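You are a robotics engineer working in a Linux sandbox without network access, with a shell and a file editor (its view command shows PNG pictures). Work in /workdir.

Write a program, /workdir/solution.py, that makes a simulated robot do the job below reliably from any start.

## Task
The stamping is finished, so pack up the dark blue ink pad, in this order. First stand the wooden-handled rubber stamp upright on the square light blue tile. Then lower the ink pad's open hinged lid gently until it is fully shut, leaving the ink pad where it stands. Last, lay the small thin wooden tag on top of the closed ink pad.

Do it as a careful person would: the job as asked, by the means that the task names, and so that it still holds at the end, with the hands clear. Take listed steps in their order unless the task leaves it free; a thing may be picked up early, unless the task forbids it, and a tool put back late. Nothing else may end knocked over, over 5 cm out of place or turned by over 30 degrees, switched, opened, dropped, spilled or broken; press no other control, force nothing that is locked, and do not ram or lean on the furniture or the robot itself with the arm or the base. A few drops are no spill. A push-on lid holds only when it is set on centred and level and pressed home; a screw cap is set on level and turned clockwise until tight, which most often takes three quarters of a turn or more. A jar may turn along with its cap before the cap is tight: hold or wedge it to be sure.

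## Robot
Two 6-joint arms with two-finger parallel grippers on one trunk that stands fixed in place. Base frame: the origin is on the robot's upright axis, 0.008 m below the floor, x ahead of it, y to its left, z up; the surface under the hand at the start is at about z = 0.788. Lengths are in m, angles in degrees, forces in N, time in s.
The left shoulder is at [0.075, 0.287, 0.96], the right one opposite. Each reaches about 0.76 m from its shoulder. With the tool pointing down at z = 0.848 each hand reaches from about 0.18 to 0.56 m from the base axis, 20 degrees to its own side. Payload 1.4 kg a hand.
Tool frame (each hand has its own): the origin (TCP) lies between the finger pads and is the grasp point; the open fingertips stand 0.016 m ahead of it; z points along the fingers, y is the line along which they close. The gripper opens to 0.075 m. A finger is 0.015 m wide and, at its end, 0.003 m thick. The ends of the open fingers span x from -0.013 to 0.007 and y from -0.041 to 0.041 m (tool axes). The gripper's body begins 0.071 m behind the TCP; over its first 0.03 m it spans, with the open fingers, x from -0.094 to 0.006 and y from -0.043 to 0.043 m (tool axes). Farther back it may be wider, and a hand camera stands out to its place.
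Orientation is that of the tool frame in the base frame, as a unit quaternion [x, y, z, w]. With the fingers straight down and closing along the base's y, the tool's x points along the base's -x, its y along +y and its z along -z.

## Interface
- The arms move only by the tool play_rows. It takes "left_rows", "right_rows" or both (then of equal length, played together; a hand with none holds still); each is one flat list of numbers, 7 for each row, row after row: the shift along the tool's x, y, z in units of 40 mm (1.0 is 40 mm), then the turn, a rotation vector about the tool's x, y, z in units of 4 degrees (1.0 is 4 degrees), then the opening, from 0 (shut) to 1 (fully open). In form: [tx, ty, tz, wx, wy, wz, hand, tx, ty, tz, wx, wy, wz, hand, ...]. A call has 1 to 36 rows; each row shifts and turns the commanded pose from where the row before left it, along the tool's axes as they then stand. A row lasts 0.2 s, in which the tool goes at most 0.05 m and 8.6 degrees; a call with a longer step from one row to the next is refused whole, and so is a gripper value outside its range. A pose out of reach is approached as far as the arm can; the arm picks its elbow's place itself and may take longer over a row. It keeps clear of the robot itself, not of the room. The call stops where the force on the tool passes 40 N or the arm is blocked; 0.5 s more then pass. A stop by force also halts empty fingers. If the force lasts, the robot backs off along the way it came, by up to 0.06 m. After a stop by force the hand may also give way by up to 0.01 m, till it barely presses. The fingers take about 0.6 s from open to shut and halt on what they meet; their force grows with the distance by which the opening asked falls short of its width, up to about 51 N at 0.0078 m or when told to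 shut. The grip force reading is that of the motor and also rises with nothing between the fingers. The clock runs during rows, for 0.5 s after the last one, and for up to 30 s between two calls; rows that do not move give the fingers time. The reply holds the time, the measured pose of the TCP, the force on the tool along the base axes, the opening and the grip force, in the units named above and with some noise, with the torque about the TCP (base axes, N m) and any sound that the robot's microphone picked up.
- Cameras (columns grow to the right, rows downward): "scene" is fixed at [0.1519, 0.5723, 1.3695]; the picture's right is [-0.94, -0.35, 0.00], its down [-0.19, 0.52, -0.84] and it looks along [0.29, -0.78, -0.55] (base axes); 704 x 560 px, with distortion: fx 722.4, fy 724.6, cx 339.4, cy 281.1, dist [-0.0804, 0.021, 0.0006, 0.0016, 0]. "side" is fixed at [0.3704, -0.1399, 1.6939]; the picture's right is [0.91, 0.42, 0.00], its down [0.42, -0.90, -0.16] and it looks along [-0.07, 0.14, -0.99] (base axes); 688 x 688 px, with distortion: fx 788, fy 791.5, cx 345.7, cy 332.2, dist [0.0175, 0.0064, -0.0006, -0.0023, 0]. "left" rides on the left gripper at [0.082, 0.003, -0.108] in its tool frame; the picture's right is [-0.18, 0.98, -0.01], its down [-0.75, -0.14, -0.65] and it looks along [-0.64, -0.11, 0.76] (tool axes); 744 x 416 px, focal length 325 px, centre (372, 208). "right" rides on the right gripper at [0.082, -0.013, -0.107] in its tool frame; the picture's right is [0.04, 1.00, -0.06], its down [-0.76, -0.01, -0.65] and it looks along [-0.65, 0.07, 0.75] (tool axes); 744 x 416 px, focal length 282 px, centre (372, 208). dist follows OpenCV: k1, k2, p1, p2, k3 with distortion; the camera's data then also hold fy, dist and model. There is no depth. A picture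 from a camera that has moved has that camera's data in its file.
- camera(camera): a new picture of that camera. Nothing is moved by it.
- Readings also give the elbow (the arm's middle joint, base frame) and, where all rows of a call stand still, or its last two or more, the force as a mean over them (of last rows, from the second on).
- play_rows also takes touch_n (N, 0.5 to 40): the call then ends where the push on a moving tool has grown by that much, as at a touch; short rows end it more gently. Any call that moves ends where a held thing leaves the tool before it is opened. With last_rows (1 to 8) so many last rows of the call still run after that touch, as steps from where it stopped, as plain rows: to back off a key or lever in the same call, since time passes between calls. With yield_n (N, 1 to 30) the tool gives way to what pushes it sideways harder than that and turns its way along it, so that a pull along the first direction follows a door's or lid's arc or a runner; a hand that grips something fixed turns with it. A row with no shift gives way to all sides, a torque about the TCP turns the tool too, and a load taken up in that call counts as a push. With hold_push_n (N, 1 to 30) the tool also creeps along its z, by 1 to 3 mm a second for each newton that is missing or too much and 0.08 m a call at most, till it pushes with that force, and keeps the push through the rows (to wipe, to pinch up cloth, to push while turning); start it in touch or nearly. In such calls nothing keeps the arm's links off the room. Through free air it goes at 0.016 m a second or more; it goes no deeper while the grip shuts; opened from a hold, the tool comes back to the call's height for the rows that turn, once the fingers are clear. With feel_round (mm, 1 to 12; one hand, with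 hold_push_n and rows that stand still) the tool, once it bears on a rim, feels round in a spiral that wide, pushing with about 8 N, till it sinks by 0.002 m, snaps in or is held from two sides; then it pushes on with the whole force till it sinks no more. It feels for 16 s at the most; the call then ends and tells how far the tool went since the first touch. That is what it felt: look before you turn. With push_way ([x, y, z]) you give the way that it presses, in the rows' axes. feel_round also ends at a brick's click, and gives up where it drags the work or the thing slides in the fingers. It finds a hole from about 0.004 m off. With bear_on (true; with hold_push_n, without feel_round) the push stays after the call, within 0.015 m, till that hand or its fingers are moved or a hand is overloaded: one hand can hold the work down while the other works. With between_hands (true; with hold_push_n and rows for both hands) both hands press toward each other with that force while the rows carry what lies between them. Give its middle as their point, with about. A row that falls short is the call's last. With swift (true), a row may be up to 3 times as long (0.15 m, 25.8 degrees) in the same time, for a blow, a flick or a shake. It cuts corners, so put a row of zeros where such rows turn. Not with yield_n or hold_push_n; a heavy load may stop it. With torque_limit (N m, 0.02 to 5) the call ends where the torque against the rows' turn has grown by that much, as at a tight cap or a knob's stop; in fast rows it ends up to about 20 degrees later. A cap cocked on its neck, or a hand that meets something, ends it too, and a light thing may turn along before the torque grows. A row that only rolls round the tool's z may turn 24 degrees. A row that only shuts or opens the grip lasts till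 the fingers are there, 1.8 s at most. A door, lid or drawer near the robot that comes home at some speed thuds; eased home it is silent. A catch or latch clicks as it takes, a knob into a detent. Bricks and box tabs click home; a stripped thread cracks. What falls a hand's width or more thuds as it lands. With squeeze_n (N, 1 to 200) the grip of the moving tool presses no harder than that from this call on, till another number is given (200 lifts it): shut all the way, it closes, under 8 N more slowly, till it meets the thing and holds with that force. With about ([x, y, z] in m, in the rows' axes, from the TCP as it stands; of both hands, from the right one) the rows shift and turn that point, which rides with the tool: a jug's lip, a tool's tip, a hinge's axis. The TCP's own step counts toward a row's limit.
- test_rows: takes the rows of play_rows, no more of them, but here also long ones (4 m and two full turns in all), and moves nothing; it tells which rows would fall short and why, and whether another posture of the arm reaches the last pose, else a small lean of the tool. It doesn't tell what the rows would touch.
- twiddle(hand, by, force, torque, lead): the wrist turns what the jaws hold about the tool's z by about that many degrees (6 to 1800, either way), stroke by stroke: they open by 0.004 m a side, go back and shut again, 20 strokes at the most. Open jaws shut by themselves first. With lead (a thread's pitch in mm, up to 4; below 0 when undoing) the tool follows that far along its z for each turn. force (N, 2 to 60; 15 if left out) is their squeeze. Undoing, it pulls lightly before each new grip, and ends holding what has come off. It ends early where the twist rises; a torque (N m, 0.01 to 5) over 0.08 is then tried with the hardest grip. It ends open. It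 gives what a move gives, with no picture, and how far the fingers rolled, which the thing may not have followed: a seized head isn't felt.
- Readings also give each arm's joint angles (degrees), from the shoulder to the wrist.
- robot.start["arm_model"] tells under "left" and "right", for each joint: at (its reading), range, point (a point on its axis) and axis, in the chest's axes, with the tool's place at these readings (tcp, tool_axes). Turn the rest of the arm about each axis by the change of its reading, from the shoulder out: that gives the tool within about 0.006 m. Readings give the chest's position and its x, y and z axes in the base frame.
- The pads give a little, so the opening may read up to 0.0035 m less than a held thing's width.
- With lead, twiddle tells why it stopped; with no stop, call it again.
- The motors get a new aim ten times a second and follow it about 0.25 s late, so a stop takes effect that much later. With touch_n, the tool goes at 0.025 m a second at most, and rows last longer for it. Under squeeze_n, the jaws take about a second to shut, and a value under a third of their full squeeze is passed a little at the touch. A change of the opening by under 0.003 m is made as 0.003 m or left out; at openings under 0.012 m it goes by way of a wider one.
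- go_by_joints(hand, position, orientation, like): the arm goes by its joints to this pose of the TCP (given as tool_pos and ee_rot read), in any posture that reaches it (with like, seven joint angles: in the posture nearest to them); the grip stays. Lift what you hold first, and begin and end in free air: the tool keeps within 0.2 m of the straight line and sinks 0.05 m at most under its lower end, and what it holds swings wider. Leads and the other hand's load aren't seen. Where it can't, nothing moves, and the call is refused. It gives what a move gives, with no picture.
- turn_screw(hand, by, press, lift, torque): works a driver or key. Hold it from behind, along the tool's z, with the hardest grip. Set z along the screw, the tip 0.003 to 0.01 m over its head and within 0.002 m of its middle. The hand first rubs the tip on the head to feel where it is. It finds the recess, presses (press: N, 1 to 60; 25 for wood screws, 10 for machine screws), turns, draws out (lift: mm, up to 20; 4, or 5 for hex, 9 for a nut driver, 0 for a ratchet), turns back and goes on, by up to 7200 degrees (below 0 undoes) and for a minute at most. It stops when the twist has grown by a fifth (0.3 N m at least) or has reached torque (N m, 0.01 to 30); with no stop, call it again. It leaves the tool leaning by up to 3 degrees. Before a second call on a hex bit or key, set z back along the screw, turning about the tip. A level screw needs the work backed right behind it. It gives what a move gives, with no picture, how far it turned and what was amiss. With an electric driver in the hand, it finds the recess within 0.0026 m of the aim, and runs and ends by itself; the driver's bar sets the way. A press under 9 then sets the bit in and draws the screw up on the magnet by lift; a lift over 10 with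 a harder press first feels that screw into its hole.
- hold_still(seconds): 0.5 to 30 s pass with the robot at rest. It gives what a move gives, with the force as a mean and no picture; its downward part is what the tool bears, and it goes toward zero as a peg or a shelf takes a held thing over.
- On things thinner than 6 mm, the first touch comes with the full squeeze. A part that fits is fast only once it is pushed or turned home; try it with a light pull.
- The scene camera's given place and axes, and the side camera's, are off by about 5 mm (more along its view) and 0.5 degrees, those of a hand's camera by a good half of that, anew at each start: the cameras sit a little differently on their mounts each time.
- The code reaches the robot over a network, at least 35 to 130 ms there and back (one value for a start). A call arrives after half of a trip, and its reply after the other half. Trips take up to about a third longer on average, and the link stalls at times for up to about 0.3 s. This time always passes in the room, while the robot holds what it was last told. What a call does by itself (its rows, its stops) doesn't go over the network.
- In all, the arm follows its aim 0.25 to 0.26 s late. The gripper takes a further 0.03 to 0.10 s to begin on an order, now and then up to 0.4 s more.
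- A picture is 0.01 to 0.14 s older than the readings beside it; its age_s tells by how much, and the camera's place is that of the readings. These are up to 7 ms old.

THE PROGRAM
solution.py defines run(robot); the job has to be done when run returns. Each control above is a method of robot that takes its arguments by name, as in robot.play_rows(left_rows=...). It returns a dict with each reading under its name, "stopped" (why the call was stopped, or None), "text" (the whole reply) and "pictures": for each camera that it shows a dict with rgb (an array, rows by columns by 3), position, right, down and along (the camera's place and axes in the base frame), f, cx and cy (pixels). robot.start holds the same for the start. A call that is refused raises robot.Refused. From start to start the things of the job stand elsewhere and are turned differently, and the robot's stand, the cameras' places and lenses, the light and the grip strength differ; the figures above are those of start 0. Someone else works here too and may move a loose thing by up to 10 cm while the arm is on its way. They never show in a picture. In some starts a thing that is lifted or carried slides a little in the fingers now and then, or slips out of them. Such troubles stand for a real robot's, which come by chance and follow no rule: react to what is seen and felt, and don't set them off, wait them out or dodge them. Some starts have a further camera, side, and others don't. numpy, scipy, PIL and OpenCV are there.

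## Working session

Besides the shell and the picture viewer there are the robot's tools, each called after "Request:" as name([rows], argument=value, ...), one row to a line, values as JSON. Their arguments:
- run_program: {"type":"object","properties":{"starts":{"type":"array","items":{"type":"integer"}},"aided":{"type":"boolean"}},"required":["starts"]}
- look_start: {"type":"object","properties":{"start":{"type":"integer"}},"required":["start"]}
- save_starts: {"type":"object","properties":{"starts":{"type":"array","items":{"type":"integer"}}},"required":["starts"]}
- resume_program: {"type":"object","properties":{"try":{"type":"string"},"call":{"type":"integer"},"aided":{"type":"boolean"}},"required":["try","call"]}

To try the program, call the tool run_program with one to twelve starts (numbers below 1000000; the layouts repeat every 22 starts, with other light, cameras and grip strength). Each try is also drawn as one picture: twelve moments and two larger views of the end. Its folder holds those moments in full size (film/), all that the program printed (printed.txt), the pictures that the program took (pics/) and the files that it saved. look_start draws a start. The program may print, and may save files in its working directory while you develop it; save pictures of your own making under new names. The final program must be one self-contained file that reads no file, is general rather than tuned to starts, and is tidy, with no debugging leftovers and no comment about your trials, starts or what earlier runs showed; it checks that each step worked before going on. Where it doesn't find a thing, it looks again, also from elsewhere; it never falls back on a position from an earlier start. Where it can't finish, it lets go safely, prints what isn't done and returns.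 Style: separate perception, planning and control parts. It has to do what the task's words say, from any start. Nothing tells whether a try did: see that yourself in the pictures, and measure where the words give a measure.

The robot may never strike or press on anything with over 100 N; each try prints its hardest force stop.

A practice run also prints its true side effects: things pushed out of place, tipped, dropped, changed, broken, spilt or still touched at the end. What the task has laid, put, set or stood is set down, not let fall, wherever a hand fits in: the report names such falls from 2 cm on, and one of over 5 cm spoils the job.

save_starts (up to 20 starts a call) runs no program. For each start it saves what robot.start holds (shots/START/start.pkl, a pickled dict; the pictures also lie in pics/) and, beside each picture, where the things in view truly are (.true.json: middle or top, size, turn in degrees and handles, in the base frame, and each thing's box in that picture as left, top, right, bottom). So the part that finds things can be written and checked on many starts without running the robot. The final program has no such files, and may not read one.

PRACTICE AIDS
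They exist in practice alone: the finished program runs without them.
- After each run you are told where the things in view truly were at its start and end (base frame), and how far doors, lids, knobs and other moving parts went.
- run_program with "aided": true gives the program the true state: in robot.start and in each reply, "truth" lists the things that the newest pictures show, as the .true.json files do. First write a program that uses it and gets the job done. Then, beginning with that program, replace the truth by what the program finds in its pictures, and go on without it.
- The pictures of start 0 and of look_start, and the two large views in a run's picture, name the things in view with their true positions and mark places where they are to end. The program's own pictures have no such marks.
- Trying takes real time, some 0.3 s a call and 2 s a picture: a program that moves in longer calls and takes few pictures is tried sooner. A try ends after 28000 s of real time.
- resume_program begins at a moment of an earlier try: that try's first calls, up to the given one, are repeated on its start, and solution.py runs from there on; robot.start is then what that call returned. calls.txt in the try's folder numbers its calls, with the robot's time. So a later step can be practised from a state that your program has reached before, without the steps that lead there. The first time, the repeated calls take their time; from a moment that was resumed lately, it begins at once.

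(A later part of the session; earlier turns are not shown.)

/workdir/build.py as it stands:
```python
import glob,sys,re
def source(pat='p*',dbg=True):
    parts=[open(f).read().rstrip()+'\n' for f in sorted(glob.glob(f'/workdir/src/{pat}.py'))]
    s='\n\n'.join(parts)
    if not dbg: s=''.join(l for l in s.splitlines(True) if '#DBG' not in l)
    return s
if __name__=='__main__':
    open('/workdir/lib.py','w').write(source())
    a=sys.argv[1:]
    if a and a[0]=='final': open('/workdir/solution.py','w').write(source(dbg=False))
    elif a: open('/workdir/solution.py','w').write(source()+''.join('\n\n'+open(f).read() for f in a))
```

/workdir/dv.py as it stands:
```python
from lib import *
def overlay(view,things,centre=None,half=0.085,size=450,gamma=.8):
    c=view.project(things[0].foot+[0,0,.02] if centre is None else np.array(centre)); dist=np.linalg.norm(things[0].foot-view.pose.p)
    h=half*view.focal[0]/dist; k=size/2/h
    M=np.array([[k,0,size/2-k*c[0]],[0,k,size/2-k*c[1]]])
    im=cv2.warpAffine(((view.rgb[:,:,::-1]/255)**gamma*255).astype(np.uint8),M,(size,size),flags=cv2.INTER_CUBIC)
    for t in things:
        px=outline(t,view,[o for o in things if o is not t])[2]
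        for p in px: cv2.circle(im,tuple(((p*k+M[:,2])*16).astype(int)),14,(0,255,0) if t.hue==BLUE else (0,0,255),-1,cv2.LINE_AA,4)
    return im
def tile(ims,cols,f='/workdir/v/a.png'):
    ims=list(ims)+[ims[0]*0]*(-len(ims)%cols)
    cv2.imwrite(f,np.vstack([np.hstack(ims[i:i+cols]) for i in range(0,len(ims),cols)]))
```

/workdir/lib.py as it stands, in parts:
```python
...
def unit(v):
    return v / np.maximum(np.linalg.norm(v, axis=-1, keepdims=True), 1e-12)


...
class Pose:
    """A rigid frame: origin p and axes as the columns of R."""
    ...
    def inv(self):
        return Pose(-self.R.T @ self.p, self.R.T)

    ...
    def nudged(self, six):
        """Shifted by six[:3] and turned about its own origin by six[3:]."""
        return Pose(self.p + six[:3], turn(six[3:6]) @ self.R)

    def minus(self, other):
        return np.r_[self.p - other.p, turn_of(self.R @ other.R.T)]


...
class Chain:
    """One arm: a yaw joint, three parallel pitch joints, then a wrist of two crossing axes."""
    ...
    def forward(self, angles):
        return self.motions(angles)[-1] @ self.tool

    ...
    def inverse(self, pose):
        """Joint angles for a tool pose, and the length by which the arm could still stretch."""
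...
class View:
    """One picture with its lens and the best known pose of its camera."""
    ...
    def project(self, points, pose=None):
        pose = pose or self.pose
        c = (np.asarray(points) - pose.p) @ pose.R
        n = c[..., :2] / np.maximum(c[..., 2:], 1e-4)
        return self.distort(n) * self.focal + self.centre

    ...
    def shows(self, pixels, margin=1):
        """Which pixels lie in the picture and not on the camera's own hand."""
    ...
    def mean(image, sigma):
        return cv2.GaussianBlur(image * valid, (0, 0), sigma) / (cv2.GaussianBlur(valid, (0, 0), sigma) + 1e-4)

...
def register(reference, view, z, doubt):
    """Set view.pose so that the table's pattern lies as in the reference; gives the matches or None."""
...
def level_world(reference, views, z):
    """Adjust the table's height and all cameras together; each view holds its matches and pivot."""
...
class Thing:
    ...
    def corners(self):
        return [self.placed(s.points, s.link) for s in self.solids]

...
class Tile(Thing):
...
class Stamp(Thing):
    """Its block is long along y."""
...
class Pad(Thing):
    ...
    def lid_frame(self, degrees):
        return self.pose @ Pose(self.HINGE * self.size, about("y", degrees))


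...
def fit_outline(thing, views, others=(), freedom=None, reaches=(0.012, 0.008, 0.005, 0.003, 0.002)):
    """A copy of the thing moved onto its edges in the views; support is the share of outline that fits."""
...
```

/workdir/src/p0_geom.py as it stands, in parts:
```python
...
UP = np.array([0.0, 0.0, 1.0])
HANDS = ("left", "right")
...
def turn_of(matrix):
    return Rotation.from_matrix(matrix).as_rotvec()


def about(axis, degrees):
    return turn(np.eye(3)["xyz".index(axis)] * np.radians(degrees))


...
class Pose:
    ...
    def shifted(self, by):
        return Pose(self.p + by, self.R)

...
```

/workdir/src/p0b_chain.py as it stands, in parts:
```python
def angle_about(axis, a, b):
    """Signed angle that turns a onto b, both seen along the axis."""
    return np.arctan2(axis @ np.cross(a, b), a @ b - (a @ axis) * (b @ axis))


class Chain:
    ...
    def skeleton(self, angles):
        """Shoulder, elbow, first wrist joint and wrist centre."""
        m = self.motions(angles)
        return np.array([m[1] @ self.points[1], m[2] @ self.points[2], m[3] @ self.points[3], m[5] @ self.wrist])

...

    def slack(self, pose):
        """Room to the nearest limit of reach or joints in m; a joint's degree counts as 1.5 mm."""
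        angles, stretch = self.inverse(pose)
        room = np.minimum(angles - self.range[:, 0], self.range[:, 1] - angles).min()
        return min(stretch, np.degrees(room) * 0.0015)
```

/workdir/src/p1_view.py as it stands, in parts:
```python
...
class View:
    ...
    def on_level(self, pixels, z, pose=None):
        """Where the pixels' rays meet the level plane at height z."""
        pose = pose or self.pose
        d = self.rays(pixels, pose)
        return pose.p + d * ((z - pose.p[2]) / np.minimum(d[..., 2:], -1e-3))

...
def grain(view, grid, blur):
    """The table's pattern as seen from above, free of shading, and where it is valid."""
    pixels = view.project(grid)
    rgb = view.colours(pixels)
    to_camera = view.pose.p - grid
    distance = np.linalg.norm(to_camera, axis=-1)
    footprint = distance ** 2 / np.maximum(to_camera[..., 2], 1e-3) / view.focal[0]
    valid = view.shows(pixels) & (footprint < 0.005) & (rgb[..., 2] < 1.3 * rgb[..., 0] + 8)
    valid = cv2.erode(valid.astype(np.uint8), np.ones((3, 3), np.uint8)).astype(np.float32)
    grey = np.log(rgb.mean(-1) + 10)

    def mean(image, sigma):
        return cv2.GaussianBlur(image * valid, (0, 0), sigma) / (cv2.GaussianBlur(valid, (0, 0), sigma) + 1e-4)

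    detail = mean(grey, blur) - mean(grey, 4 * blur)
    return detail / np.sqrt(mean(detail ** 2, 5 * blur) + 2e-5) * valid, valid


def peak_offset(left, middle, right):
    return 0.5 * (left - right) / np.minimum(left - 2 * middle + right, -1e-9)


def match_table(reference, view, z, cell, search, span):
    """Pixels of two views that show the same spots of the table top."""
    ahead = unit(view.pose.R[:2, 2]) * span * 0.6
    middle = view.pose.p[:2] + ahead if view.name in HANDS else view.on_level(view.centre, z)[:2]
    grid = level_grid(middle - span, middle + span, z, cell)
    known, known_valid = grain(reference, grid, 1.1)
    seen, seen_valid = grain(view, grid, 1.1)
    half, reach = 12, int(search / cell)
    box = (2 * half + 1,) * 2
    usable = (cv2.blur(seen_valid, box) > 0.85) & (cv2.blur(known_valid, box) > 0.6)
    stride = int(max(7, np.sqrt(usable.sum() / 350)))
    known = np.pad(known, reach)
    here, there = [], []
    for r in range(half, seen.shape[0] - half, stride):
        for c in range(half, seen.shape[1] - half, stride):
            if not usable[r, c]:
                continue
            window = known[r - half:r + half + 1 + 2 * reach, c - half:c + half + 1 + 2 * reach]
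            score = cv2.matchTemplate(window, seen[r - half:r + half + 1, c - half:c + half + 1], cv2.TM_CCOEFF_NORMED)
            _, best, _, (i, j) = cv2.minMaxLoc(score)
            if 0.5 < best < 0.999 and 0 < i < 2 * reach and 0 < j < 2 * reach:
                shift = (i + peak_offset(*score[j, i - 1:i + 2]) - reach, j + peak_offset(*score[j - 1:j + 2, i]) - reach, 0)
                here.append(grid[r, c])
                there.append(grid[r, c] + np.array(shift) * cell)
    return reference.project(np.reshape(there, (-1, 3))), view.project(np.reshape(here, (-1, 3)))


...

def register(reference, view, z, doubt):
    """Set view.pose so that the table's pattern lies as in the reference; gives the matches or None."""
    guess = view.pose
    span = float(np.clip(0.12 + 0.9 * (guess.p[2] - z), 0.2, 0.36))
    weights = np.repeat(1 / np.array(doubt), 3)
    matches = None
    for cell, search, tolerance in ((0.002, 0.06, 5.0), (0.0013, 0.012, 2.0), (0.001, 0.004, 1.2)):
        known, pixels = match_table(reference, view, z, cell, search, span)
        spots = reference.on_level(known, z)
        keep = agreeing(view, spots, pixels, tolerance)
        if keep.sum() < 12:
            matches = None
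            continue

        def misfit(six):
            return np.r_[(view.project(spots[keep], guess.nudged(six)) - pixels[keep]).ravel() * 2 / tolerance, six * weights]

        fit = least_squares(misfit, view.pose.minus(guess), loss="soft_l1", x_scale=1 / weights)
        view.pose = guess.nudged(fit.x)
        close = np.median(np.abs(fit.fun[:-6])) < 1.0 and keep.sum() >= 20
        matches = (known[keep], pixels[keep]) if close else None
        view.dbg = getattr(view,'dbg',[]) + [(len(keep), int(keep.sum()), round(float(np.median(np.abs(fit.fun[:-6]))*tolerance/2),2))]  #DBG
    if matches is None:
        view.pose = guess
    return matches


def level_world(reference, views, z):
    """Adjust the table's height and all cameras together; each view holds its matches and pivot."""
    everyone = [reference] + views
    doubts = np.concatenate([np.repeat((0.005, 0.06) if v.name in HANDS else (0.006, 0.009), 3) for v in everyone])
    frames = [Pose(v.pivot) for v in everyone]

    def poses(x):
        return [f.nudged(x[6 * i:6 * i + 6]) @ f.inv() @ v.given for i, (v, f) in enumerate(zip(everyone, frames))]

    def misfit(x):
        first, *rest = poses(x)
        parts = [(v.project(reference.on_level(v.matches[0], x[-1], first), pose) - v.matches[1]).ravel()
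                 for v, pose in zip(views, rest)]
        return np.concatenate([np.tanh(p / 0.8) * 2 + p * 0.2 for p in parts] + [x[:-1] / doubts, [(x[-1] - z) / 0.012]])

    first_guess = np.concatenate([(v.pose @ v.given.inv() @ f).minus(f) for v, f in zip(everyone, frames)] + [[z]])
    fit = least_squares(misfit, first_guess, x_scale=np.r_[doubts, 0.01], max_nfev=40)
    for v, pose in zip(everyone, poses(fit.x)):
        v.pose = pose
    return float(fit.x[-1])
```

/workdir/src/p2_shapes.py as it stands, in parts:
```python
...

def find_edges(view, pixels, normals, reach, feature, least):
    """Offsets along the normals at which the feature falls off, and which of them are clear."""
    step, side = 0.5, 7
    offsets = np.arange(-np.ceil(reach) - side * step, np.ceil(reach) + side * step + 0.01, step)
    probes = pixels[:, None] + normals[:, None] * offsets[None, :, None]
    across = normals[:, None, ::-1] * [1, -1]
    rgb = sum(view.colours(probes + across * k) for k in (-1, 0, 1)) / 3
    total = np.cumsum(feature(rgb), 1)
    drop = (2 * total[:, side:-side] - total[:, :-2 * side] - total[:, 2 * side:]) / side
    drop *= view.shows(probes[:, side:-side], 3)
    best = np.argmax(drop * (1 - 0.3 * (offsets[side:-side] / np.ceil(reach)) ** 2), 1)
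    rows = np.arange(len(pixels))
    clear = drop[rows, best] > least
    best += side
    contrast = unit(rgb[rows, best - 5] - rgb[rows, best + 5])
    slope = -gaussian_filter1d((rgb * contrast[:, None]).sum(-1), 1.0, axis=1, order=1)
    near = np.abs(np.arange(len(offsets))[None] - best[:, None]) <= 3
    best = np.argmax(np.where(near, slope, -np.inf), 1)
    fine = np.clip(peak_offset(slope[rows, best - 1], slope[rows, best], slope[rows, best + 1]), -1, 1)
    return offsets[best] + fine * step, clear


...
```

```bash
cd /workdir; cat > src/p3_hand.py <<'E'
# =============================================================================
# Perception: the robot's own hand
# =============================================================================

FULL_GAP = 0.075
TIP = 0.016
TIP_X = (-0.004, 0.007)


def hand_pieces(gap):
    """Corners of the hand's convex pieces in the tool frame: six of the fingers, then body, motor, camera."""
    def section(z, x_low, x_high, thick, side):
        return [(x, side * (gap / 2 + y), z) for x in (x_low, x_high) for y in (0, thick)]

    def block(x, y, z):
        return [(a, b, c) for a in x for b in (-y, y) for c in z]

    pieces = []
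    for side in (-1, 1):
        pieces.append(section(TIP, *TIP_X, 0.0035, side) + section(-0.010, -0.028, 0.007, 0.008, side))
        pieces.append(section(-0.010, -0.028, 0.007, 0.008, side) + section(-0.048, -0.062, 0.007, 0.024, side))
        pieces.append(section(-0.026, -0.044, -0.04, 0.010, side) + section(-0.041, -0.094, -0.04, 0.022, side)
                      + section(-0.058, -0.094, 0.007, 0.026, side))
    pieces.append(block((-0.094, 0.008), 0.046, (-0.05, -0.10)))
    pieces.append(block((-0.09, -0.012), 0.033, (-0.10, -0.20)))
    pieces.append(block((0.068, 0.097), 0.022, (-0.118, -0.15)))
    return [np.array(p) for p in pieces]


def finger_edges(gap):
    """Points on the edges of the open fingers as their camera sees them, with tangents and outward ways."""
    z = np.arange(-0.029, 0.0131, 0.0015)
    back = np.interp(z, (-0.030, -0.008, 0.008, 0.014), (-0.0435, -0.0295, -0.0194, -0.0138))
    thick = np.interp(z, (-0.030, -0.010, 0.0, 0.014), (0.0147, 0.0063, 0.0045, 0.0020))
    inner, end, one = gap / 2 + 0.0016, np.linspace(0.0007, 0.002, 8), np.ones_like(z)
    lines = []
    for side in (-1, 1):
        lines.append((np.c_[back, side * inner * one, z], (0, -side, 0)))
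        lines.append((np.c_[0.0066 * one, side * (inner + thick), z], (0, side, 0)))
        lines.append((np.c_[0.0066 * one[:8], side * (inner + end), 0.0170 * one[:8]], (0, 0, 1)))
    return (np.vstack([p for p, _ in lines]), unit(np.vstack([np.gradient(p, axis=0) for p, _ in lines])),
            np.vstack([np.tile(way, (len(p), 1)) for p, way in lines]))


def fit_mount(views, mount, gap):
    """The camera's pose in the tool frame, corrected so that the fingers lie where the pictures show them."""
    points, tangents, outward = finger_edges(gap)
    doubt = np.repeat((0.003, 0.005), 3)
    lens, x = views[0], np.zeros(6)
    for reach in (16, 12, 8, 5, 3, 3):
        pose = mount.nudged(x * doubt)
        pixels = lens.project(points, pose)
        normals = unit((lens.project(points + tangents * 1e-4, pose) - pixels) @ np.array([[0, -1], [1, 0]]))
        normals *= np.sign(((lens.project(points + outward * 1e-4, pose) - pixels) * normals).sum(1))[:, None]
        edges = [find_edges(v, pixels, normals, reach, lambda rgb: -np.log(rgb.mean(-1) + 10), 0.15, False) for v in views]

        def misfit(x):
            moved = ((lens.project(points, mount.nudged(x * doubt)) - pixels) * normals).sum(1)
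            return np.concatenate([(moved - offset)[clear] * 6 / reach for offset, clear in edges] + [x * 0.7])

        fit = least_squares(misfit, x, loss="cauchy")
        x = fit.x
    return mount.nudged(x * doubt) if (np.abs(fit.fun) < 2).sum() > 0.6 * len(points) else mount
E
python3 - <<'E'
f='/workdir/src/p2_shapes.py';s=open(f).read()
s=s.replace("def find_edges(view, pixels, normals, reach, feature, least):","def find_edges(view, pixels, normals, reach, feature, least, off_robot=True):")
s=s.replace("    drop *= view.shows(probes[:, side:-side], 3)\n","    if off_robot:\n        drop *= view.shows(probes[:, side:-side], 3)\n")
open(f,'w').write(s)
E
python3 build.py
cat > t_e.py <<'E'
from dv import *
import pickle,sys
np.set_printoptions(precision=1,suppress=True,linewidth=200)
L=pickle.load(open(sys.argv[1]+'/log.pkl','rb'));d=L[0]
ch=Chain(d['arm_model']['right'],Pose(d['chest position']))
z=.785;ref=View('scene',d['pictures']['scene']);vs=[]
for c in ['left','right']:
    v=View(c,d['pictures'][c]);v.pivot=np.array(d[c+'_tool_pos']);v.r=d;vs.append(v)
for e in L[1:]:
    if e[0]=='shot':
        v=View(e[1],e[3]['pictures'][e[1]]);v.r=e[2];v.pivot=np.array(v.r[e[1]+'_tool_pos']);vs.append(v)
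print(e[3].keys())
for v in vs: v.matches=register(ref,v,z,(.015,.08))
print([len(v.matches[0]) if v.matches else 0 for v in vs])
z=level_world(ref,vs[:4],z)
print(z,[t['foot_top_z'][0] for t in d['truth'] if t['name']=='ink pad'])
rd=lambda r:Pose(r['right_tool_pos'],Rotation.from_quat(r['right_ee_rot']).as_matrix())
m0=rd(d).inv()@vs[1].given
m=fit_mount([vs[1]],m0,.0751)
for v in vs:
    if v.name!='right' or register(ref,v,z,(.015,.08)) is None: continue
    T=v.pose@m.inv();r=rd(v.r);e=T.minus(r);q=ch.inverse(r)[0]
    print(np.degrees(q).round(0),'dp',e[:3]*1e3,'dR',np.degrees(e[3:]),'tool',r.R.T@e[:3]*1e3,np.degrees(r.R.T@e[3:]),'m',fit_mount([v],m0,.0751).minus(m0)[:3]*1e3)
E
for s in 0 1 4; do python3 t_e.py runs/004_start$s; done
```

```text
dict_keys(['stopped', 'text', 'taken', 'truth', 'pictures'])
[144, 122, 183, 155, 164, 258, 292, 332, 309, 164, 165, 193, 167, 171, 197, 197, 195]
0.7879056192838775 [0.788]
[40. 10. 83. 87. 90. 40.] dp [-4.1 -3.5  0.6] dR [1.  2.6 1.3] tool [ 4.1 -3.5 -0.6] [-1.   2.6 -1.3] m [-4.1  2.1  2.2]
[28. 36. 70. 74. 90. 28.] dp [-2.8 -3.8  0.7] dR [1.7 2.4 1.5] tool [ 2.8 -3.8 -0.7] [-1.7  2.4 -1.5] m [-3.3  3.3  2.8]
[27. 34. 69. 75. 90. 28.] dp [-3.  -4.6  0.1] dR [1.5 2.5 1.5] tool [ 2.9 -4.7 -0.3] [-1.5  2.6 -1.4] m [-3.8  2.6  2.2]
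[ 38.  22.  95.  30. 113.  31.] dp [-3.  -6.9 -6.5] dR [-1.1  2.8  2.6] tool [ 6.4 -6.9  3.2] [-0.8  2.8 -2.7] m [-4.   2.3  2.4]
[ 39.  22.  95.  30. 114.  28.] dp [-1.9 -7.4 -5.9] dR [-1.   2.9  2.4] tool [ 5.8 -7.   3.3] [-1.   2.8 -2.5] m [-4.   2.3  2.4]
[ 22.  48.  61.  18. 109.  14.] dp [-1.5 -6.3 -7.4] dR [-1.4  2.3  3. ] tool [ 6.9 -6.3  3. ] [-1.7  2.3 -2.9] m [-4.   2.5  2.3]
[ 22.  48.  59.  17. 108.  13.] dp [-1.6 -6.  -9.5] dR [-1.5  2.5  3. ] tool [ 8.8 -6.1  3.7] [-1.7  2.5 -2.9] m [-4.   2.4  2.4]
[ 31.  47.  50.  83.  90. -48.] dp [-2.7 -4.5 -3.6] dR [1.5 3.  1.2] tool [4.9 1.8 3.5] [-3.2 -0.9 -1.1] m [-4.   2.1  2.5]
[ 30.  48.  46.  86.  91. -48.] dp [-2.7 -3.5 -2. ] dR [1.5 2.7 1.3] tool [4.  1.9 2.1] [-2.9 -0.9 -1.4] m [-4.   2.3  2.3]
[ 29.  52.  40.  87.  91. -25.] dp [-3.1 -3.1 -2.4] dR [1.6 2.8 1.7] tool [4.4 0.7 2.3] [-3.2  0.4 -1.6] m [-4.1  2.2  2.4]
[ 28.  51.  43.  87.  93. -27.] dp [-2.5 -4.6 -2.3] dR [1.7 3.  1.3] tool [ 5.1 -0.4  2.5] [-3.4  0.2 -1.4] m [-4.1  2.4  2.1]
[ 28.  51.  42.  87.  90. -27.] dp [-1.3 -4.5 -1.6] dR [1.7 2.5 1.2] tool [ 4.4 -1.5  1.7] [-3.   0.  -1.3] m [-4.1  2.4  2.2]
[ 31.  48.  45.  85.  89. -27.] dp [-2.5 -4.2 -1.4] dR [1.6 2.7 1.5] tool [ 4.9 -0.2  1.2] [-3.1  0.1 -1.4] m [-4.1  2.1  2.4]
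[ 30.  49.  42.  87.  90. -30.] dp [-2.4 -2.1 -1.6] dR [1.6 2.6 1.7] tool [3.1 1.1 1.5] [-3.1 -0.1 -1.6] m [-4.1  2.4  2.4]
[ 30.  48.  46.  84.  88. -30.] dp [-2.  -4.9 -1.8] dR [1.5 2.7 1.3] tool [ 5.3 -0.8  1.6] [-3.1  0.1 -1.2] m [-4.   2.2  2.5]
dict_keys(['stopped', 'text', 'taken', 'truth', 'pictures'])
[180, 190, 165, 247, 241, 333, 287, 0, 0, 122, 127, 153, 155, 149, 149, 136, 144]
0.7830726881117589 [0.781]
[27.  9. 85. 85. 90. 27.] dp [ 2.   0.7 -0.8] dR [-1.3  0.2  3.3] tool [-2.   0.7  0.8] [ 1.2  0.2 -3.4] m [ 0.2  1.6 -0. ]
[27. 37. 69. 74. 90. 27.] dp [ 1.5 -0.5 -0.1] dR [-1.2  0.3  3.3] tool [-1.5 -0.5  0.1] [ 1.2  0.3 -3.3] m [ 0.2  1.7 -0. ]
[27. 35. 68. 75. 90. 28.] dp [ 1.1  0.3 -0.7] dR [-1.3  0.4  3.3] tool [-1.1  0.3  0.8] [ 1.2  0.4 -3.4] m [0.3 1.7 0. ]
[ 38.  22.  95.  30. 113.  31.] dp [ 0.4 -1.6 -1.6] dR [-3.4  0.6  2.3] tool [ 0.7 -1.6  1.4] [ 1.2  0.6 -4. ] m [0.3 1.7 0.1]
[ 39.  22.  95.  30. 114.  28.] dp [ 0.5 -1.5 -0.9] dR [-3.4  0.5  2.3] tool [ 0.3 -1.5  1. ] [ 1.1  0.6 -3.9] m [0.3 1.8 0. ]
[ 31.  47.  49.  84.  90. -48.] dp [ 1.1  3.8 -0.5] dR [-1.1  0.3  3.2] tool [-4.  -0.4  0.6] [-0.1  1.2 -3.2] m [ 0.3  2.1 -0. ]
[ 30.  48.  46.  86.  92. -48.] dp [ 0.7  5.4 -0.2] dR [-1.2  0.3  3.5] tool [-5.4  0.4  0.1] [ 0.   1.1 -3.5] m [0. 0. 0.]
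[ 28.  51.  40.  88.  91. -22.] dp [ 0.8  4.4 -0.2] dR [-1.3  0.4  3.6] tool [-3.9  2.2  0.2] [ 0.5  1.1 -3.6] m [ 0.2  1.7 -0.1]
[ 28.  50.  45.  86.  92. -23.] dp [ 2.   2.7 -0.8] dR [-1.2  0.5  3.2] tool [-3.4  0.2  0.6] [ 0.4  1.1 -3.2] m [ 0.2  1.5 -0.2]
[ 29.  52.  41.  87.  80. -22.] dp [ 2.5  1.7 -1.4] dR [-1.  -0.2  3.3] tool [-2.8 -1.1  1.4] [ 0.6  1.2 -3.2] m [ 0.3  0.9 -0.2]
[ 30.  48.  48.  84.  77. -22.] dp [ 2.4  1.7 -1.5] dR [-1.  -0.4  3.2] tool [-2.7 -1.2  1.6] [ 0.6  1.1 -3.1] m [ 0.2  1.9 -0.1]
[ 29.  50.  42.  88.  79. -26.] dp [ 1.   4.5 -1.3] dR [-1.  -0.4  3.5] tool [-4.1  1.5  2. ] [ 0.6  1.2 -3.5] m [ 0.2  1.8 -0.1]
[ 29.  50.  44.  85.  77. -26.] dp [ 2.1  1.7 -2.2] dR [-1.1 -0.2  3.1] tool [-2.3 -1.2  2.3] [ 0.4  1.4 -2.9] m [ 0.3  1.8 -0.1]
dict_keys(['stopped', 'text', 'taken', 'truth', 'pictures'])
[200, 188, 187, 246, 255, 262, 258, 101, 0, 175, 169, 191, 181, 170, 181, 174, 178]
0.7834701266910545 [0.782]
[40.  9. 86. 85. 90. 40.] dp [0.4 8.1 1.6] dR [ 2.9 -3.1  2.4] tool [-0.4  8.1 -1.7] [-2.9 -3.1 -2.4] m [ 5.2 -0.5  2.5]
[28. 37. 69. 75. 90. 28.] dp [2.4 3.5 1.2] dR [ 2.2 -3.7  2.6] tool [-2.4  3.5 -1.3] [-2.2 -3.7 -2.6] m [ 5.3 -0.4  2.6]
[27. 35. 68. 75. 90. 28.] dp [3.3 2.4 1.9] dR [ 2.1 -3.7  2.4] tool [-3.3  2.5 -1.8] [-2.2 -3.7 -2.3] m [ 5.3 -0.4  2.8]
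[ 38.  22.  95.  30. 113.  31.] dp [-0.9  2.6 10.3] dR [ 0.7 -3.   2.2] tool [-5.7  2.6 -8.6] [-2.  -3.  -1.3] m [ 5.4 -0.2  2.8]
[ 39.  22.  95.  30. 114.  28.] dp [-1.3  3.  10.6] dR [ 0.8 -2.9  2.2] tool [-6.   2.7 -8.9] [-1.8 -3.1 -1.2] m [ 5.5 -0.4  2.8]
[ 22.  48.  62.  17. 108.  14.] dp [-2.3 -1.6 14.7] dR [-0.7 -3.4  2.3] tool [-10.6  -1.5 -10.4] [-1.5 -3.4 -1.9] m [ 5.4 -0.3  2.9]
[ 31.  47.  49.  83.  90. -48.] dp [2.9 6.  1.5] dR [ 2.4 -3.1  2.3] tool [-6.5 -1.8 -1.3] [ 2.6 -2.9 -2.3] m [ 5.  -0.6  2.1]
[ 30.  48.  45.  86.  91. -48.] dp [3.  6.2 1.2] dR [ 2.3 -3.2  2.5] tool [-6.7 -1.6 -1.2] [ 2.6 -3.  -2.5] m [ 5.3 -0.4  2.6]
[ 28.  52.  40.  88.  91. -25.] dp [ 7.8  3.4 -1. ] dR [ 2.3 -3.2  2.3] tool [-7.4 -4.2  1.1] [ 1.2 -3.8 -2.2] m [5.6 0.2 3. ]
[ 28.  49.  47.  86.  92. -25.] dp [ 3.8  4.2 -0.1] dR [ 2.4 -3.3  2.3] tool [-5.6 -0.5 -0.1] [ 1.3 -3.9 -2.2] m [ 5.4 -0.1  2.9]
[ 29.  49.  44.  88.  86. -25.] dp [ 6.2  2.7 -0.3] dR [ 2.5 -3.6  2.1] tool [-5.9 -3.4  0.1] [ 1.4 -3.9 -2.4] m [ 5.3 -1.1  2.5]
[ 30.  48.  46.  85.  84. -24.] dp [3.4 5.9 0.7] dR [ 2.4 -3.7  2.5] tool [-6.8  0.7 -0.3] [ 1.4 -3.9 -2.9] m [ 5.2 -0.7  2.3]
[ 30.  49.  42.  87.  86. -27.] dp [5.3 5.1 0.1] dR [ 2.4 -3.3  2.5] tool [-7.1 -1.7  0.2] [ 1.3 -3.7 -2.7] m [ 5.4 -0.7  2.7]
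[ 30.  49.  45.  84.  84. -27.] dp [4.4 4.5 0.5] dR [ 2.4 -3.5  2.2] tool [-6.2 -1.3 -0.1] [ 1.5 -3.7 -2.7] m [ 5.3 -0.5  2.5]
```

```bash
cd /workdir; cat >> t_e.py <<'E'
    v.T=T;v.q=q
D=[v for v in vs if hasattr(v,'T')]
sig=np.r_[np.radians([2,2,2,3,3,3]),[.012]*3,[.006]*3,[.003]*3]
def res(x):
    x=x*sig
    return np.array([(ch.forward(v.q+x[:6])@Pose(x[6:9])).nudged(x[9:]).minus(v.T)*np.repeat([1e3,300],3) for v in D])
f=least_squares(lambda x:np.r_[res(x).ravel(),x],np.zeros(15));x=f.x*sig
print('FIT',np.degrees(x[:6]),x[6:12]*1e3,'rms',res(f.x).std(0).round(2))
E
for s in 0 1 4; do python3 t_e.py runs/004_start$s | grep FIT; done
```

```text
FIT [-1.   0.   0.5  1.2 -3.  -2.6] [-0.8  0.8 -1.7  3.  -1.5 -1.2] rms [0.5 0.8 0.6 0.5 1.2 0.9]
FIT [-0.1  0.1  0.5  0.4  0.7 -3.4] [-3.2  0.9 -1.7  0.4  5.3 -0.7] rms [0.5 0.9 0.5 0.5 0.8 0.8]
FIT [-0.4  0.2  0.7 -4.9 -0.8 -2.8] [ -0.9   0.1  -1.  -13.8  -2.9   6.2] rms [1.1 0.8 0.6 0.4 1.  1. ]
```

```bash
cd /workdir; python3 - <<'E'
f='/workdir/src/p1_view.py';s=open(f).read()
s=s.replace('''    return detail / np.sqrt(mean(detail ** 2, 5 * blur) + 2e-5) * valid, valid
''','''    return detail / np.sqrt(mean(detail ** 2, 5 * blur) + 2e-5) * valid, valid


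def known_grain(references, grid, blur):
    """The table's pattern from the first of the references that shows each spot."""
    pattern, covered = grain(references[0], grid, blur)
    for view in references[1:]:
        more, valid = grain(view, grid, blur)
        pattern, covered = pattern + more * (1 - covered), np.maximum(covered, valid)
    return pattern, covered
''')
s=s.replace('''def match_table(reference, view, z, cell, search, span):
    """Pixels of two views that show the same spots of the table top."""''','''def match_table(references, view, z, cell, search, span):
    """Spots of the table top and the pixels of the view that show them."""''')
s=s.replace("known, known_valid = grain(reference, grid, 1.1)","known, known_valid = known_grain(references, grid, 1.1)")
s=s.replace("return reference.project(np.reshape(there, (-1, 3))), view","return np.reshape(there, (-1, 3)), view")
s=s.replace("def register(reference, view, z, doubt):","def register(references, view, z, doubt):").replace("as in the reference;","as in the references;")
s=s.replace('''        known, pixels = match_table(reference, view, z, cell, search, span)
        spots = reference.on_level(known, z)
''','''        spots, pixels = match_table(references, view, z, cell, search, span)
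''').replace("(known[keep], pixels[keep])","(spots[keep], pixels[keep])")
s=s.replace("((0.002, 0.06, 5.0),","((0.002, 0.012 + 0.6 * doubt[1], 5.0),")
s=s.replace('''        parts = [(v.project(reference.on_level(v.matches[0], x[-1], first), pose) - v.matches[1]).ravel()
                 for v, pose in zip(views, rest)]''','''        parts = [(v.project(reference.on_level(pixels, x[-1], first), pose) - v.matches[1]).ravel()
                 for v, pose, pixels in zip(views, rest, known)]''')
s=s.replace("    frames = [Pose(v.pivot) for v in everyone]\n","    frames = [Pose(v.pivot) for v in everyone]\n    known = [reference.project(v.matches[0]) for v in views]\n")
open(f,'w').write(s)
E
cat >> src/p0_geom.py <<'E'


def between(first, last, step=0.03, degrees=7.0):
    """Poses in even steps along the straight way from first (left out) to last."""
    six = last.minus(first)
    count = int(np.ceil(max(np.linalg.norm(six[:3]) / step, np.degrees(np.linalg.norm(six[3:])) / degrees, 1)))
    return [first.nudged(six * k / count) for k in range(1, count + 1)]


def aimed(yaw, tilt, roll=0.0):
    """Tool axes: fingers down, leant by tilt toward the heading yaw, then rolled about themselves."""
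    return about("z", yaw) @ about("y", 180 - tilt) @ about("z", roll)
E
cat >> src/p0b_chain.py <<'E'


class ReadingError:
    """Kalman filter for where the tool truly is: joint offsets, a tool shift and a nudge in the room."""

    def __init__(self, chain):
        self.chain = chain
        self.x = np.zeros(15)
        self.spread = np.diag(np.r_[np.radians((0.7, 0.5, 0.7, 3, 3, 3)), [0.002] * 3, [0.01] * 3, [0.004] * 3] ** 2)
        self.last = chain.at

    def true(self, angles, x=None):
        x = self.x if x is None else x
        return (self.chain.forward(angles + x[:6]) @ Pose(x[6:9])).nudged(x[9:])

    def angles(self, pose):
        """Joint readings at which the tool truly has this pose, and the room left to the arm's limits (m)."""
        angles, stretch = self.chain.inverse(pose.nudged(-self.x[9:]) @ Pose(-self.x[6:9]))
        angles = angles - self.x[:6]
        return angles, min(stretch, self.chain.room(angles))

    def learn(self, angles, seen):
        moved = min(1.0, 0.3 + np.abs(angles - self.last).max() / 0.3)
        self.spread[9:, 9:] += np.diag(np.repeat((0.001, 0.003), 3) ** 2) * moved
        self.last = angles
        prior = self.x
        for _ in range(2):
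            expected = self.true(angles)
            slope = np.column_stack([self.true(angles, self.x + e * 1e-4).minus(expected) / 1e-4 for e in np.eye(15)])
            gain = self.spread @ slope.T @ np.linalg.inv(slope @ self.spread @ slope.T + np.diag(np.repeat((0.0004, 0.002), 3) ** 2))
            self.x = prior + gain @ (seen.minus(expected) + slope @ (self.x - prior))
        self.spread -= gain @ slope @ self.spread
E
python3 - <<'E'
f='/workdir/src/p0b_chain.py';s=open(f).read()
a=s.index('    def slack(');b=s.index('\n\nclass ReadingError')
s=s[:a]+'''    def room(self, angles):
        """Room to the nearest joint limit as a length: a degree counts as 1.5 mm."""
        return np.degrees(np.minimum(angles - self.range[:, 0], self.range[:, 1] - angles).min()) * 0.0015
'''+s[b:]
open(f,'w').write(s)
E
cat > src/p7_arm.py <<'E'
# =============================================================================
# Control: one arm
# =============================================================================


class Setback(Exception):
    """A step did not work; the job looks again and decides how to go on."""


class Arm:
    """Moves one tool along true poses, making up for reading errors and the joints' friction."""

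    def __init__(self, robot, side):
        self.robot, self.side, self.reply = robot, side, robot.start
        chest = Pose(robot.start["chest position"], np.transpose(robot.start["chest axes"]))
        self.chain = Chain(robot.start["arm_model"][side], chest)
        self.error = ReadingError(self.chain)
        self.command = self.read
        self.opening = 1.0
        self.squeeze = 200.0
        self.lag = np.radians(np.outer((-1, 1), (0.27, 0.8, 0.45, 0.3, 0.3, 0.35)))

    def value(self, name):
        return np.array(self.reply[f"{self.side}_{name}"], float)

    @property
    def angles(self):
        return np.radians(self.value("joint angles"))[Chain.USED]

    @property
    def read(self):
        return Pose(self.value("tool_pos"), Rotation.from_quat(self.value("ee_rot")).as_matrix())

    @property
    def pose(self):
        return self.error.true(self.angles)

    @property
    def gap(self):
        return float(self.value("finger_gap"))

    def play(self, commands, openings=None, **options):
        """Send commanded poses as rows; gives the reason if the robot stopped them."""
        openings = [self.opening] * len(commands) if openings is None else openings
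        steps, last = [], self.command
        for command, opening in zip(commands, openings):
            steps += [(pose, opening) for pose in between(last, command, 0.045, 8.0)]
            last = command
        for first in range(0, len(steps), 36):
            rows, way = [], [self.command]
            for pose, self.opening in steps[first:first + 36]:
                step = way[-1].inv() @ pose
                rows += [*step.p / 0.04, *np.degrees(turn_of(step.R)) / 4, self.opening]
                way.append(pose)
            self.reply = self.robot.play_rows(**{f"{self.side}_rows": [float(v) for v in rows]}, squeeze_n=self.squeeze, **options)
            self.command = way[-1]
            stopped = self.reply["stopped"]
            dbg_move(self, len(way) - 1, options)  #DBG
            if stopped or "short by" in self.reply["text"]:
                fine = [way[0]] + [p for a, b in zip(way, way[1:]) for p in between(a, b, 0.0005, 0.5)]
                read = self.read
                nearest = min(fine, key=lambda p: np.linalg.norm(p.minus(read) * np.repeat((1, 0.03), 3)))
                self.command = nearest if stopped else read
                return stopped or "fell short"
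        return None

    def follow(self, poses, gaps=None, **options):
        """Go through true poses, one row each; every joint is led by the lag it has shown that way."""
        start = self.angles
        anchor = start
        lead = np.clip(self.chain.inverse(self.command)[0] - start, *self.lag)
        commands, run = [], np.zeros(6)
        for pose in poses:
            wanted, room = self.error.angles(pose)
            if room < -0.004:
                raise Setback(f"the {self.side} arm cannot reach there")
            change = wanted - anchor
            share = np.clip(np.abs(change) / np.radians(0.15), 0, 1)
            lead = lead + share * (np.where(change > 0, self.lag[1], self.lag[0]) - lead)
            run = np.where(run * change < 0, 0, run) + change
            commands.append(self.chain.forward(self.chain.within(wanted + lead)))
            anchor = wanted
        stopped = self.play(commands, None if gaps is None else np.clip(np.array(gaps) / FULL_GAP, 0, 1), **options)
        if not stopped and not options:
            lag = self.chain.inverse(self.command)[0] - self.angles
            for way, sign in enumerate((-1, 1)):
                steady = sign * run > np.radians(0.8)
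                self.lag[way] += steady * 0.35 * np.clip(lag - self.lag[way], -0.007, 0.007)
        dbg('   miss', self.pose.minus(poses[-1]) * np.repeat((1000, 57.3), 3))  #DBG
        return stopped

    def line(self, *goals, step=0.02, **options):
        """Go straight through the goals, at most step (m) in a row."""
        ends = [self.pose, *goals]
        return self.follow([p for a, b in zip(ends, ends[1:]) for p in between(a, b, step, min(7.0, step * 500))], **options)

    def settle(self, goal, tolerance=0.0015, tries=3):
        for _ in range(tries):
            if np.linalg.norm(self.pose.p - goal.p) < tolerance:
                break
            self.line(goal, step=0.003)

    def grip(self, gap, squeeze=None, rows=1):
        """Set the fingers, spreading the change over so many rows."""
        self.squeeze = squeeze or self.squeeze
        openings = np.linspace(self.gap, gap, rows + 1)[1:] / FULL_GAP
        self.play([self.command] * (rows + 1), np.clip(np.r_[openings, openings[-1]], 0, 1))
E
python3 - <<'E'
f='/workdir/src/p0b_chain.py';s=open(f).read()
s=s.replace('''    def room(self, angles):''','''    def within(self, angles):
        """The angles kept off the joints' ends and off the stretched elbow."""
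        angles = np.clip(angles, self.range[:, 0] + 0.005, self.range[:, 1] - 0.005)
        angles[2] = max(angles[2], self.at[2] - angle_about(self.axes[1], self.upper, self.fore) + np.radians(7))
        return angles

    def room(self, angles):''')
open(f,'w').write(s)
E
cat > src/p4_scene.py <<'E'
class Scene:
    def __init__(self, robot, arms):
        self.robot, self.arms = robot, arms
        self.z = 0.785
        self.fixed = {}
        self.mounts = {s: arm.read.inv() @ View(s, robot.start["pictures"][s]).given for s, arm in arms.items()}
        self.references = []

    def view_of(self, name, picture):
        view = View(name, picture)
        if name in HANDS:
            arm = self.arms[name]
            view.pivot, view.angles = arm.read.p, arm.angles
            view.given, view.pose = arm.read @ self.mounts[name], arm.pose @ self.mounts[name]
        else:
            view.pose = self.fixed.get(name, view.given)
        for arm in self.arms.values():
            hide_arm(view, arm)
        return view

    def shoot(self, name):
        return self.view_of(name, self.robot.camera(camera=name)["pictures"][name])

    def look(self, name):
        view = self.shoot(name)
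        if name in HANDS:
            before = view.pose  #DBG
            view.matches = register(self.references, view, self.z, (0.004, 0.015))
            if view.matches:
                self.arms[name].error.learn(view.angles, view.pose @ self.mounts[name].inv())
            dbg('look', name, getattr(view, 'dbg', [0])[-1], view.matches is not None, (view.pose @ self.mounts[name].inv()).minus(before @ self.mounts[name].inv()) * np.repeat((1000, 57.3), 3))  #DBG
        return view

    def calibrate(self, views):
        """Tie all cameras to the table; the first view is the scene camera's."""
        reference, others = views[0], views[1:]
        for side in HANDS:
            own = [v for v in others if v.name == side]
            mount = fit_mount(own, self.mounts[side], self.arms[side].gap)
            for view in own:
                view.pose = view.given = view.given @ self.mounts[side].inv() @ mount
            self.mounts[side] = mount
        for view in others:
            view.matches = register([reference], view, self.z, (0.015, 0.08))
        tied = [v for v in others if v.matches]
        self.z = level_world(reference, tied, self.z)
        self.references = sorted([reference] + tied, key=lambda v: v.name in HANDS)
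        for view in self.references:
            if view.name in HANDS:
                self.arms[view.name].error.learn(view.angles, view.pose @ self.mounts[view.name].inv())
            else:
                self.fixed[view.name] = view.pose
E
cat >> src/p3_hand.py <<'E'


def blot(view, mask, corners, margin):
    """Clear the mask where the hull of these corners, widened by margin pixels, lies in the view."""
    ahead = corners[(corners - view.pose.p) @ view.pose.R[:, 2] > 0.015]
    if len(ahead) >= 3:
        hull = cv2.convexHull(np.clip(view.project(ahead), -8000, 8000).round().astype(np.int32))
        cv2.fillConvexPoly(mask, hull, 0)
        cv2.polylines(mask, [hull], True, 0, 2 * margin + 1)


def hide_arm(view, arm):
    """Mark the pixels in which the view shows this arm."""
    tool, own = arm.pose, view.name == arm.side
    pieces = hand_pieces(arm.gap)
    for piece in pieces[:-1] if own else pieces:
        blot(view, view.free, tool @ piece, 5 if own else 4)
    if not own:
        joints = arm.chain.skeleton(arm.angles)
        cube = np.array([(x, y, z) for x in (-1, 1) for y in (-1, 1) for z in (-1, 1)])
        rods = [(a, b, 0.038) for a, b in zip(joints, joints[1:])]
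        rods.append((tool @ (-0.02, 0, -0.135), tool @ (0.08, 0, -0.135), 0.008))
        for a, b, radius in rods:
            blot(view, view.free, np.vstack([a + cube * radius, b + cube * radius]), 2)
E
cat > src/p0c_dbg.py <<'E'
np.set_printoptions(precision=1, suppress=True, linewidth=220)  #DBG
def dbg(*a):  #DBG
    with open('dbg.txt', 'a') as f: print(*a, file=f)  #DBG
NCALL = [0]  #DBG
def dbg_move(arm, n, options):  #DBG
    r = arm.reply  #DBG
    ex = [l[:150] for l in r['text'].split('\n') if not l.startswith(('t:', 'left_', 'right_', 'left joints', 'right joints', 'chest'))]  #DBG
    dbg(' t', r['t'], arm.side[0], n, arm.pose.p * 1e3, 'lag', np.degrees(arm.chain.inverse(arm.command)[0] - arm.angles), 'F', arm.value('force'), 'gap %.1f' % (arm.gap * 1e3), options or '', *ex)  #DBG
def dbg_truth(r):  #DBG
    dbg('  TRUE', *['%s %s %s|' % (t['name'].split()[-1], t['centre'], (t.get('yaw'), t.get('tilt')) if 'now' not in t else t['now']) for t in r.get('truth', []) if t['name'] in ('rubber stamp', 'ink pad', 'ink pad lid', 'wooden tag', 'drip tile')])  #DBG
E
cat > e2.py <<'E'
def setup(robot):
    arms={s:Arm(robot,s) for s in HANDS}
    sc=Scene(robot,arms)
    vs=[sc.view_of(n,robot.start['pictures'][n]) for n in ('scene','left','right','side')]
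    sc.calibrate(vs)
    T={t['name']:t for t in robot.start['truth']};zt=T['ink pad']['foot_top_z'][0]
    def mk(C,n,dy=0,**k):
        t=T[n];return C([*t['centre'][:2],t['foot_top_z'][0]-zt+sc.z],t['yaw']+dy,**k)
    f=[mk(Pad,'ink pad',90,lid=T['ink pad lid']['now']),mk(Stamp,'rubber stamp',90),mk(Tile,'drip tile'),mk(Tag,'wooden tag')]
    for i in [0,1,0,2,3]: f[i]=fit_outline(f[i],vs,[o for o in f if o is not f[i]])
    dbg(sc.z,zt,[(t.foot*1e3,t.support) for t in f])
    arms['left'].line(Pose([.24,.33,1.02],aimed(10,5)),step=.04)
    a=arms['right'];pad,st,tile,tag=f
    R=aimed(pad.yaw,48);x=pad.pose.R[:,0]
    G=Pose(st.foot+UP*Stamp.KNOB-x*.001,R)
    a.line(Pose(G.p-R[:,2]*.06,R),step=.035);a.grip(.055);sc.look('right')
    a.line(G,step=.008);a.settle(G);sc.look('right');dbg_truth(a.reply)
    a.grip(0,15);dbg_truth(a.reply)
    a.line(G.shifted(-x*.008+UP*.005),G.shifted(-x*.03+UP*.01),step=.004);sc.look('right');dbg_truth(a.reply)
    P=Pose(tile.foot+UP*(Stamp.KNOB+Tile.THICK),R)
    a.line(P.shifted(UP*.018),step=.015);sc.look('right');dbg_truth(a.reply)
    a.line(P.shifted(-UP*.003),step=.003);dbg_truth(a.reply)
    a.grip(.06,rows=4);a.line(Pose(P.p-R[:,2]*.04+UP*.04,R),step=.01);sc.look('right');dbg_truth(a.reply)
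    return arms,sc,f
def run(robot):
    arms,sc,(pad,st,tile,tag)=setup(robot)
    a=arms['right']
    R=aimed(pad.yaw,20);tip=np.array([.007,0,.008])
    def at(ang,r=.06,n=.0077): return Pose(pad.lid_frame(ang)@np.array([-r,0,n])-R@tip,R)
    a.grip(.02)
    a.line(at(105).shifted(UP*.05),step=.03);sc.look('right')
    a.line(at(105),step=.008)
    for ang in range(90,-1,-10):
        a.follow([at(ang+k) for k in (7.5,5,2.5,0)]);dbg(ang);dbg_truth(a.reply)
        if ang%20==0: sc.look('right')
    a.line(a.pose.shifted(UP*.08));sc.look('right');sc.look('scene');dbg_truth(a.reply)
E
python3 build.py e2.py
```

```text
(no output)
```

Request:
run_program(starts=[0], aided=true)

```text
start 0: the program crashed; ended at 31 s after 16 calls; force stops 0; side effects: none; picture: runs/005_start0/film.png
truly, at the start (base frame, m): rubber stamp middle [0.495, 0.007, 0.837], turned -83.0 degrees; drip tile middle [0.337, -0.086, 0.791], turned 54.0 degrees; ink pad lid middle [0.511, 0.009, 0.833], turned to 90.7 degrees (shut 0.0, open 180.0); wooden tag middle [0.335, 0.065, 0.79], turned 175.0 degrees; ink pad middle [0.469, 0.004, 0.795], turned -83.0 degrees; short jute-wrapped can middle [0.579, 0.104, 0.821], turned -88.0 degrees; button middle [0.536, -0.248, 0.79], turned 60.0 degrees; button middle [0.516, -0.287, 0.79], turned 161.0 degrees; button middle [0.582, -0.181, 0.79], turned -2.0 degrees; button middle [0.591, -0.254, 0.79], turned 33.0 degrees; button middle [0.63, -0.147, 0.79], turned -98.0 degrees
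truly, at the end (base frame, m): rubber stamp middle [0.339, -0.088, 0.829], turned -83.0 degrees; drip tile middle [0.338, -0.086, 0.791], turned 54.0 degrees; ink pad lid middle [0.513, 0.009, 0.832], turned to 94.0 degrees (shut 0.0, open 180.0); wooden tag middle [0.335, 0.065, 0.79], turned 175.0 degrees; ink pad middle [0.469, 0.004, 0.795], turned -83.0 degrees; button middle [0.536, -0.248, 0.79], turned 60.0 degrees; button middle [0.516, -0.287, 0.79], turned 161.0 degrees; button middle [0.582, -0.181, 0.79], turned -2.0 degrees; short jute-wrapped can middle [0.579, 0.104, 0.821], turned -88.0 degrees; wide blue brush middle [0.469, 0.487, 0.795], turned -96.0 degrees; button middle [0.63, -0.147, 0.79], turned -98.0 degrees; button middle [0.591, -0.254, 0.79], turned 33.0 degrees; thin red brush middle [0.52, 0.453, 0.792], turned -84.0 degrees; crayon middle [0.547, -0.399, 0.792], turned -111.0 degrees; red paint cap middle [0.57, 0.436, 0.794], turned -56.0 degrees; red paint pot middle [0.624, 0.321, 0.811], turned -25.0 degrees
truly, parts that move: ink pad lid turns from 0 (shut) to 180 (open) degrees: 90.7 at the start, 90.7 to 94 on the way, 94 at the end
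Traceback (most recent call last):
  File "solution.py", line 911, in run
    a.line(at(105).shifted(UP*.05),step=.03);sc.look('right')
    ~~~~~~^^^^^^^^^^^^^^^^^^^^^^^^^^^^^^^^^^
  File "solution.py", line 866, in line
    return self.follow([p for a, b in zip(ends, ends[1:]) for p in between(a, b, step, min(7.0, step * 500))], **options)
           ~~~~~~~~~~~^^^^^^^^^^^^^^^^^^^^^^^^^^^^^^^^^^^^^^^^^^^^^^^^^^^^^^^^^^^^^^^^^^^^^^^^^^^^^^^^^^^^^^^^^^^^^^^^^^^
  File "solution.py", line 847, in follow
    raise Setback(f"the {self.side} arm cannot reach there")
<run_path>.Setback: the right arm cannot reach there
```

```bash
cd /workdir; d=$(ls -d runs/* | tail -1); cat $d/dbg.txt | sed 's/tile \[[^|]*|//; s/tag \[[^|]*|//'
```

```text
0.787382426433685 0.788 [(array([469.2,   4.8, 787.4]), 0.9357326478149101), (array([495.5,   7.3, 801.4]), 0.9633507853403142), (array([338.5, -86.1, 787.4]), 0.8972332015810277), (array([335. ,  65.6, 787.4]), 0.9124087591240876)]
 t 3.8 l 7 [ 240.9  329.8 1022.3] lag [-0.5 -0.8  1.  -0.5 -0.4 -0.4] F [-0.9 -1.7 -1.6] gap 75.1 
   miss [ 0.9 -0.2  2.3  0.2 -0.3 -0.1]
 t 6.1 r 8 [446.5   2.8 896.1] lag [-0.1  0.9  0.4 -1.   0.4 -0.7] F [-2.8 -3.3  1.8] gap 75.1 
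   miss [-3.7  0.6 -0.9 -0.1  0.5  0.1]
 t 7.3 r 2 [446.6   2.  896.1] lag [-0.1  0.9  0.4 -1.1  0.2 -0.6] F [-1.2 -2.2  1.8] gap 55.1 
look right (295, 279, 0.08) True [ 2.7 -3.9 -2.6 -1.   0.4  0.2]
 t 10.2 r 8 [494.5   6.8 855.9] lag [-0.3  0.6  0.  -1.1 -0.3 -0.2] F [-6.3 -3.4  0.6] gap 55.1 
   miss [-0.  -0.3 -1.  -0.6  0.3  0.2]
look right (229, 213, 0.09) True [-1.9  1.9 -1.1 -0.2  0.2  0.4]
  TRUE stamp [0.495, 0.007, 0.837] (-83.0, 0)|  lid [0.511, 0.009, 0.833] 90.9|  pad [0.469, 0.004, 0.795] (-83.0, 0)|
 t 13.8 r 2 [495.4  10.7 856.3] lag [-0.3  0.4  0.3 -0.5 -0.3 -0.2] F [-2.9 -2.6  1.7] gap 25.2 
  TRUE stamp [0.495, 0.009, 0.838] (-83.0, 3)|  lid [0.513, 0.009, 0.832] 94.0|  pad [0.469, 0.004, 0.795] (-83.0, 0)|
 t 16.2 r 9 [465.1   3.  865.8] lag [ 0.3 -1.   0.7 -1.   0.6  0.4] F [ 3.7  2.7 -2.2] gap 25.2 
   miss [ 0.3 -0.8 -1.1 -0.1  0.4  0. ]
look right (219, 202, 0.09) True [ 1.4 -1.8 -0.5 -0.   0.1 -0.1]
  TRUE stamp [0.466, 0.0, 0.846] (-83.0, 2)|  lid [0.513, 0.009, 0.832] 94.0|  pad [0.469, 0.004, 0.795] (-83.0, 0)|
 t 19.7 r 11 [337.4 -88.6 865.2] lag [ 0.5 -0.6  0.1  0.3  0.6  0.3] F [ 3.7  4.1 -0.4] gap 25.2 
   miss [-1.1 -2.5 -1.5 -0.1  0.3 -0.1]
look right (257, 245, 0.07) True [-0.1  0.   0.9  0.1 -0.2 -0.1]
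  TRUE stamp [0.338, -0.09, 0.847] (-84.0, 2)|  lid [0.513, 0.009, 0.832] 94.0|  pad [0.469, 0.004, 0.795] (-83.0, 0)|
 t 22.3 r 7 [340.8 -85.9 848.4] lag [ 0.2  1.   0.3  0.1 -0.3  0.3] F [-1.3 -1.6  4.3] gap 25.2 
   miss [ 2.3  0.1  2.7  0.1 -1.  -0.2]
  TRUE stamp [0.341, -0.087, 0.83] (-83.0, 3)|  lid [0.513, 0.009, 0.832] 94.0|  pad [0.469, 0.004, 0.795] (-83.0, 0)|
 t 24.1 r 5 [339.1 -87.3 843.2] lag [ 0.2  0.2  0.1  0.3 -0.2  0.2] F [0.6 0.3 1.5] gap 60.1 
 t 26.4 r 8 [307.3 -90.6 915.1] lag [ 0.2 -0.3 -0.8  0.3  0.4  0.2] F [ 0.6 -1.7 -3.6] gap 60.1 
   miss [-1.7 -1.2 -0.4  0.1 -0.  -0. ]
look right (297, 283, 0.07) True [-1.3  0.   0.1 -0.  -0.1  0. ]
  TRUE stamp [0.339, -0.088, 0.829] (-83.0, 0)|  lid [0.513, 0.009, 0.832] 94.0|  pad [0.469, 0.004, 0.795] (-83.0, 0)|
 t 30.7 r 2 [306.6 -90.2 917.1] lag [ 0.1 -0.2 -0.5  0.   0.1 -0. ] F [-1.  -0.1 -2.1] gap 21.2 
```

```bash
cd /workdir; sed -i 's/R=aimed(pad.yaw,20)/R=aimed(pad.yaw,36)/' e2.py; python3 build.py e2.py
```

```text
(no output)
```

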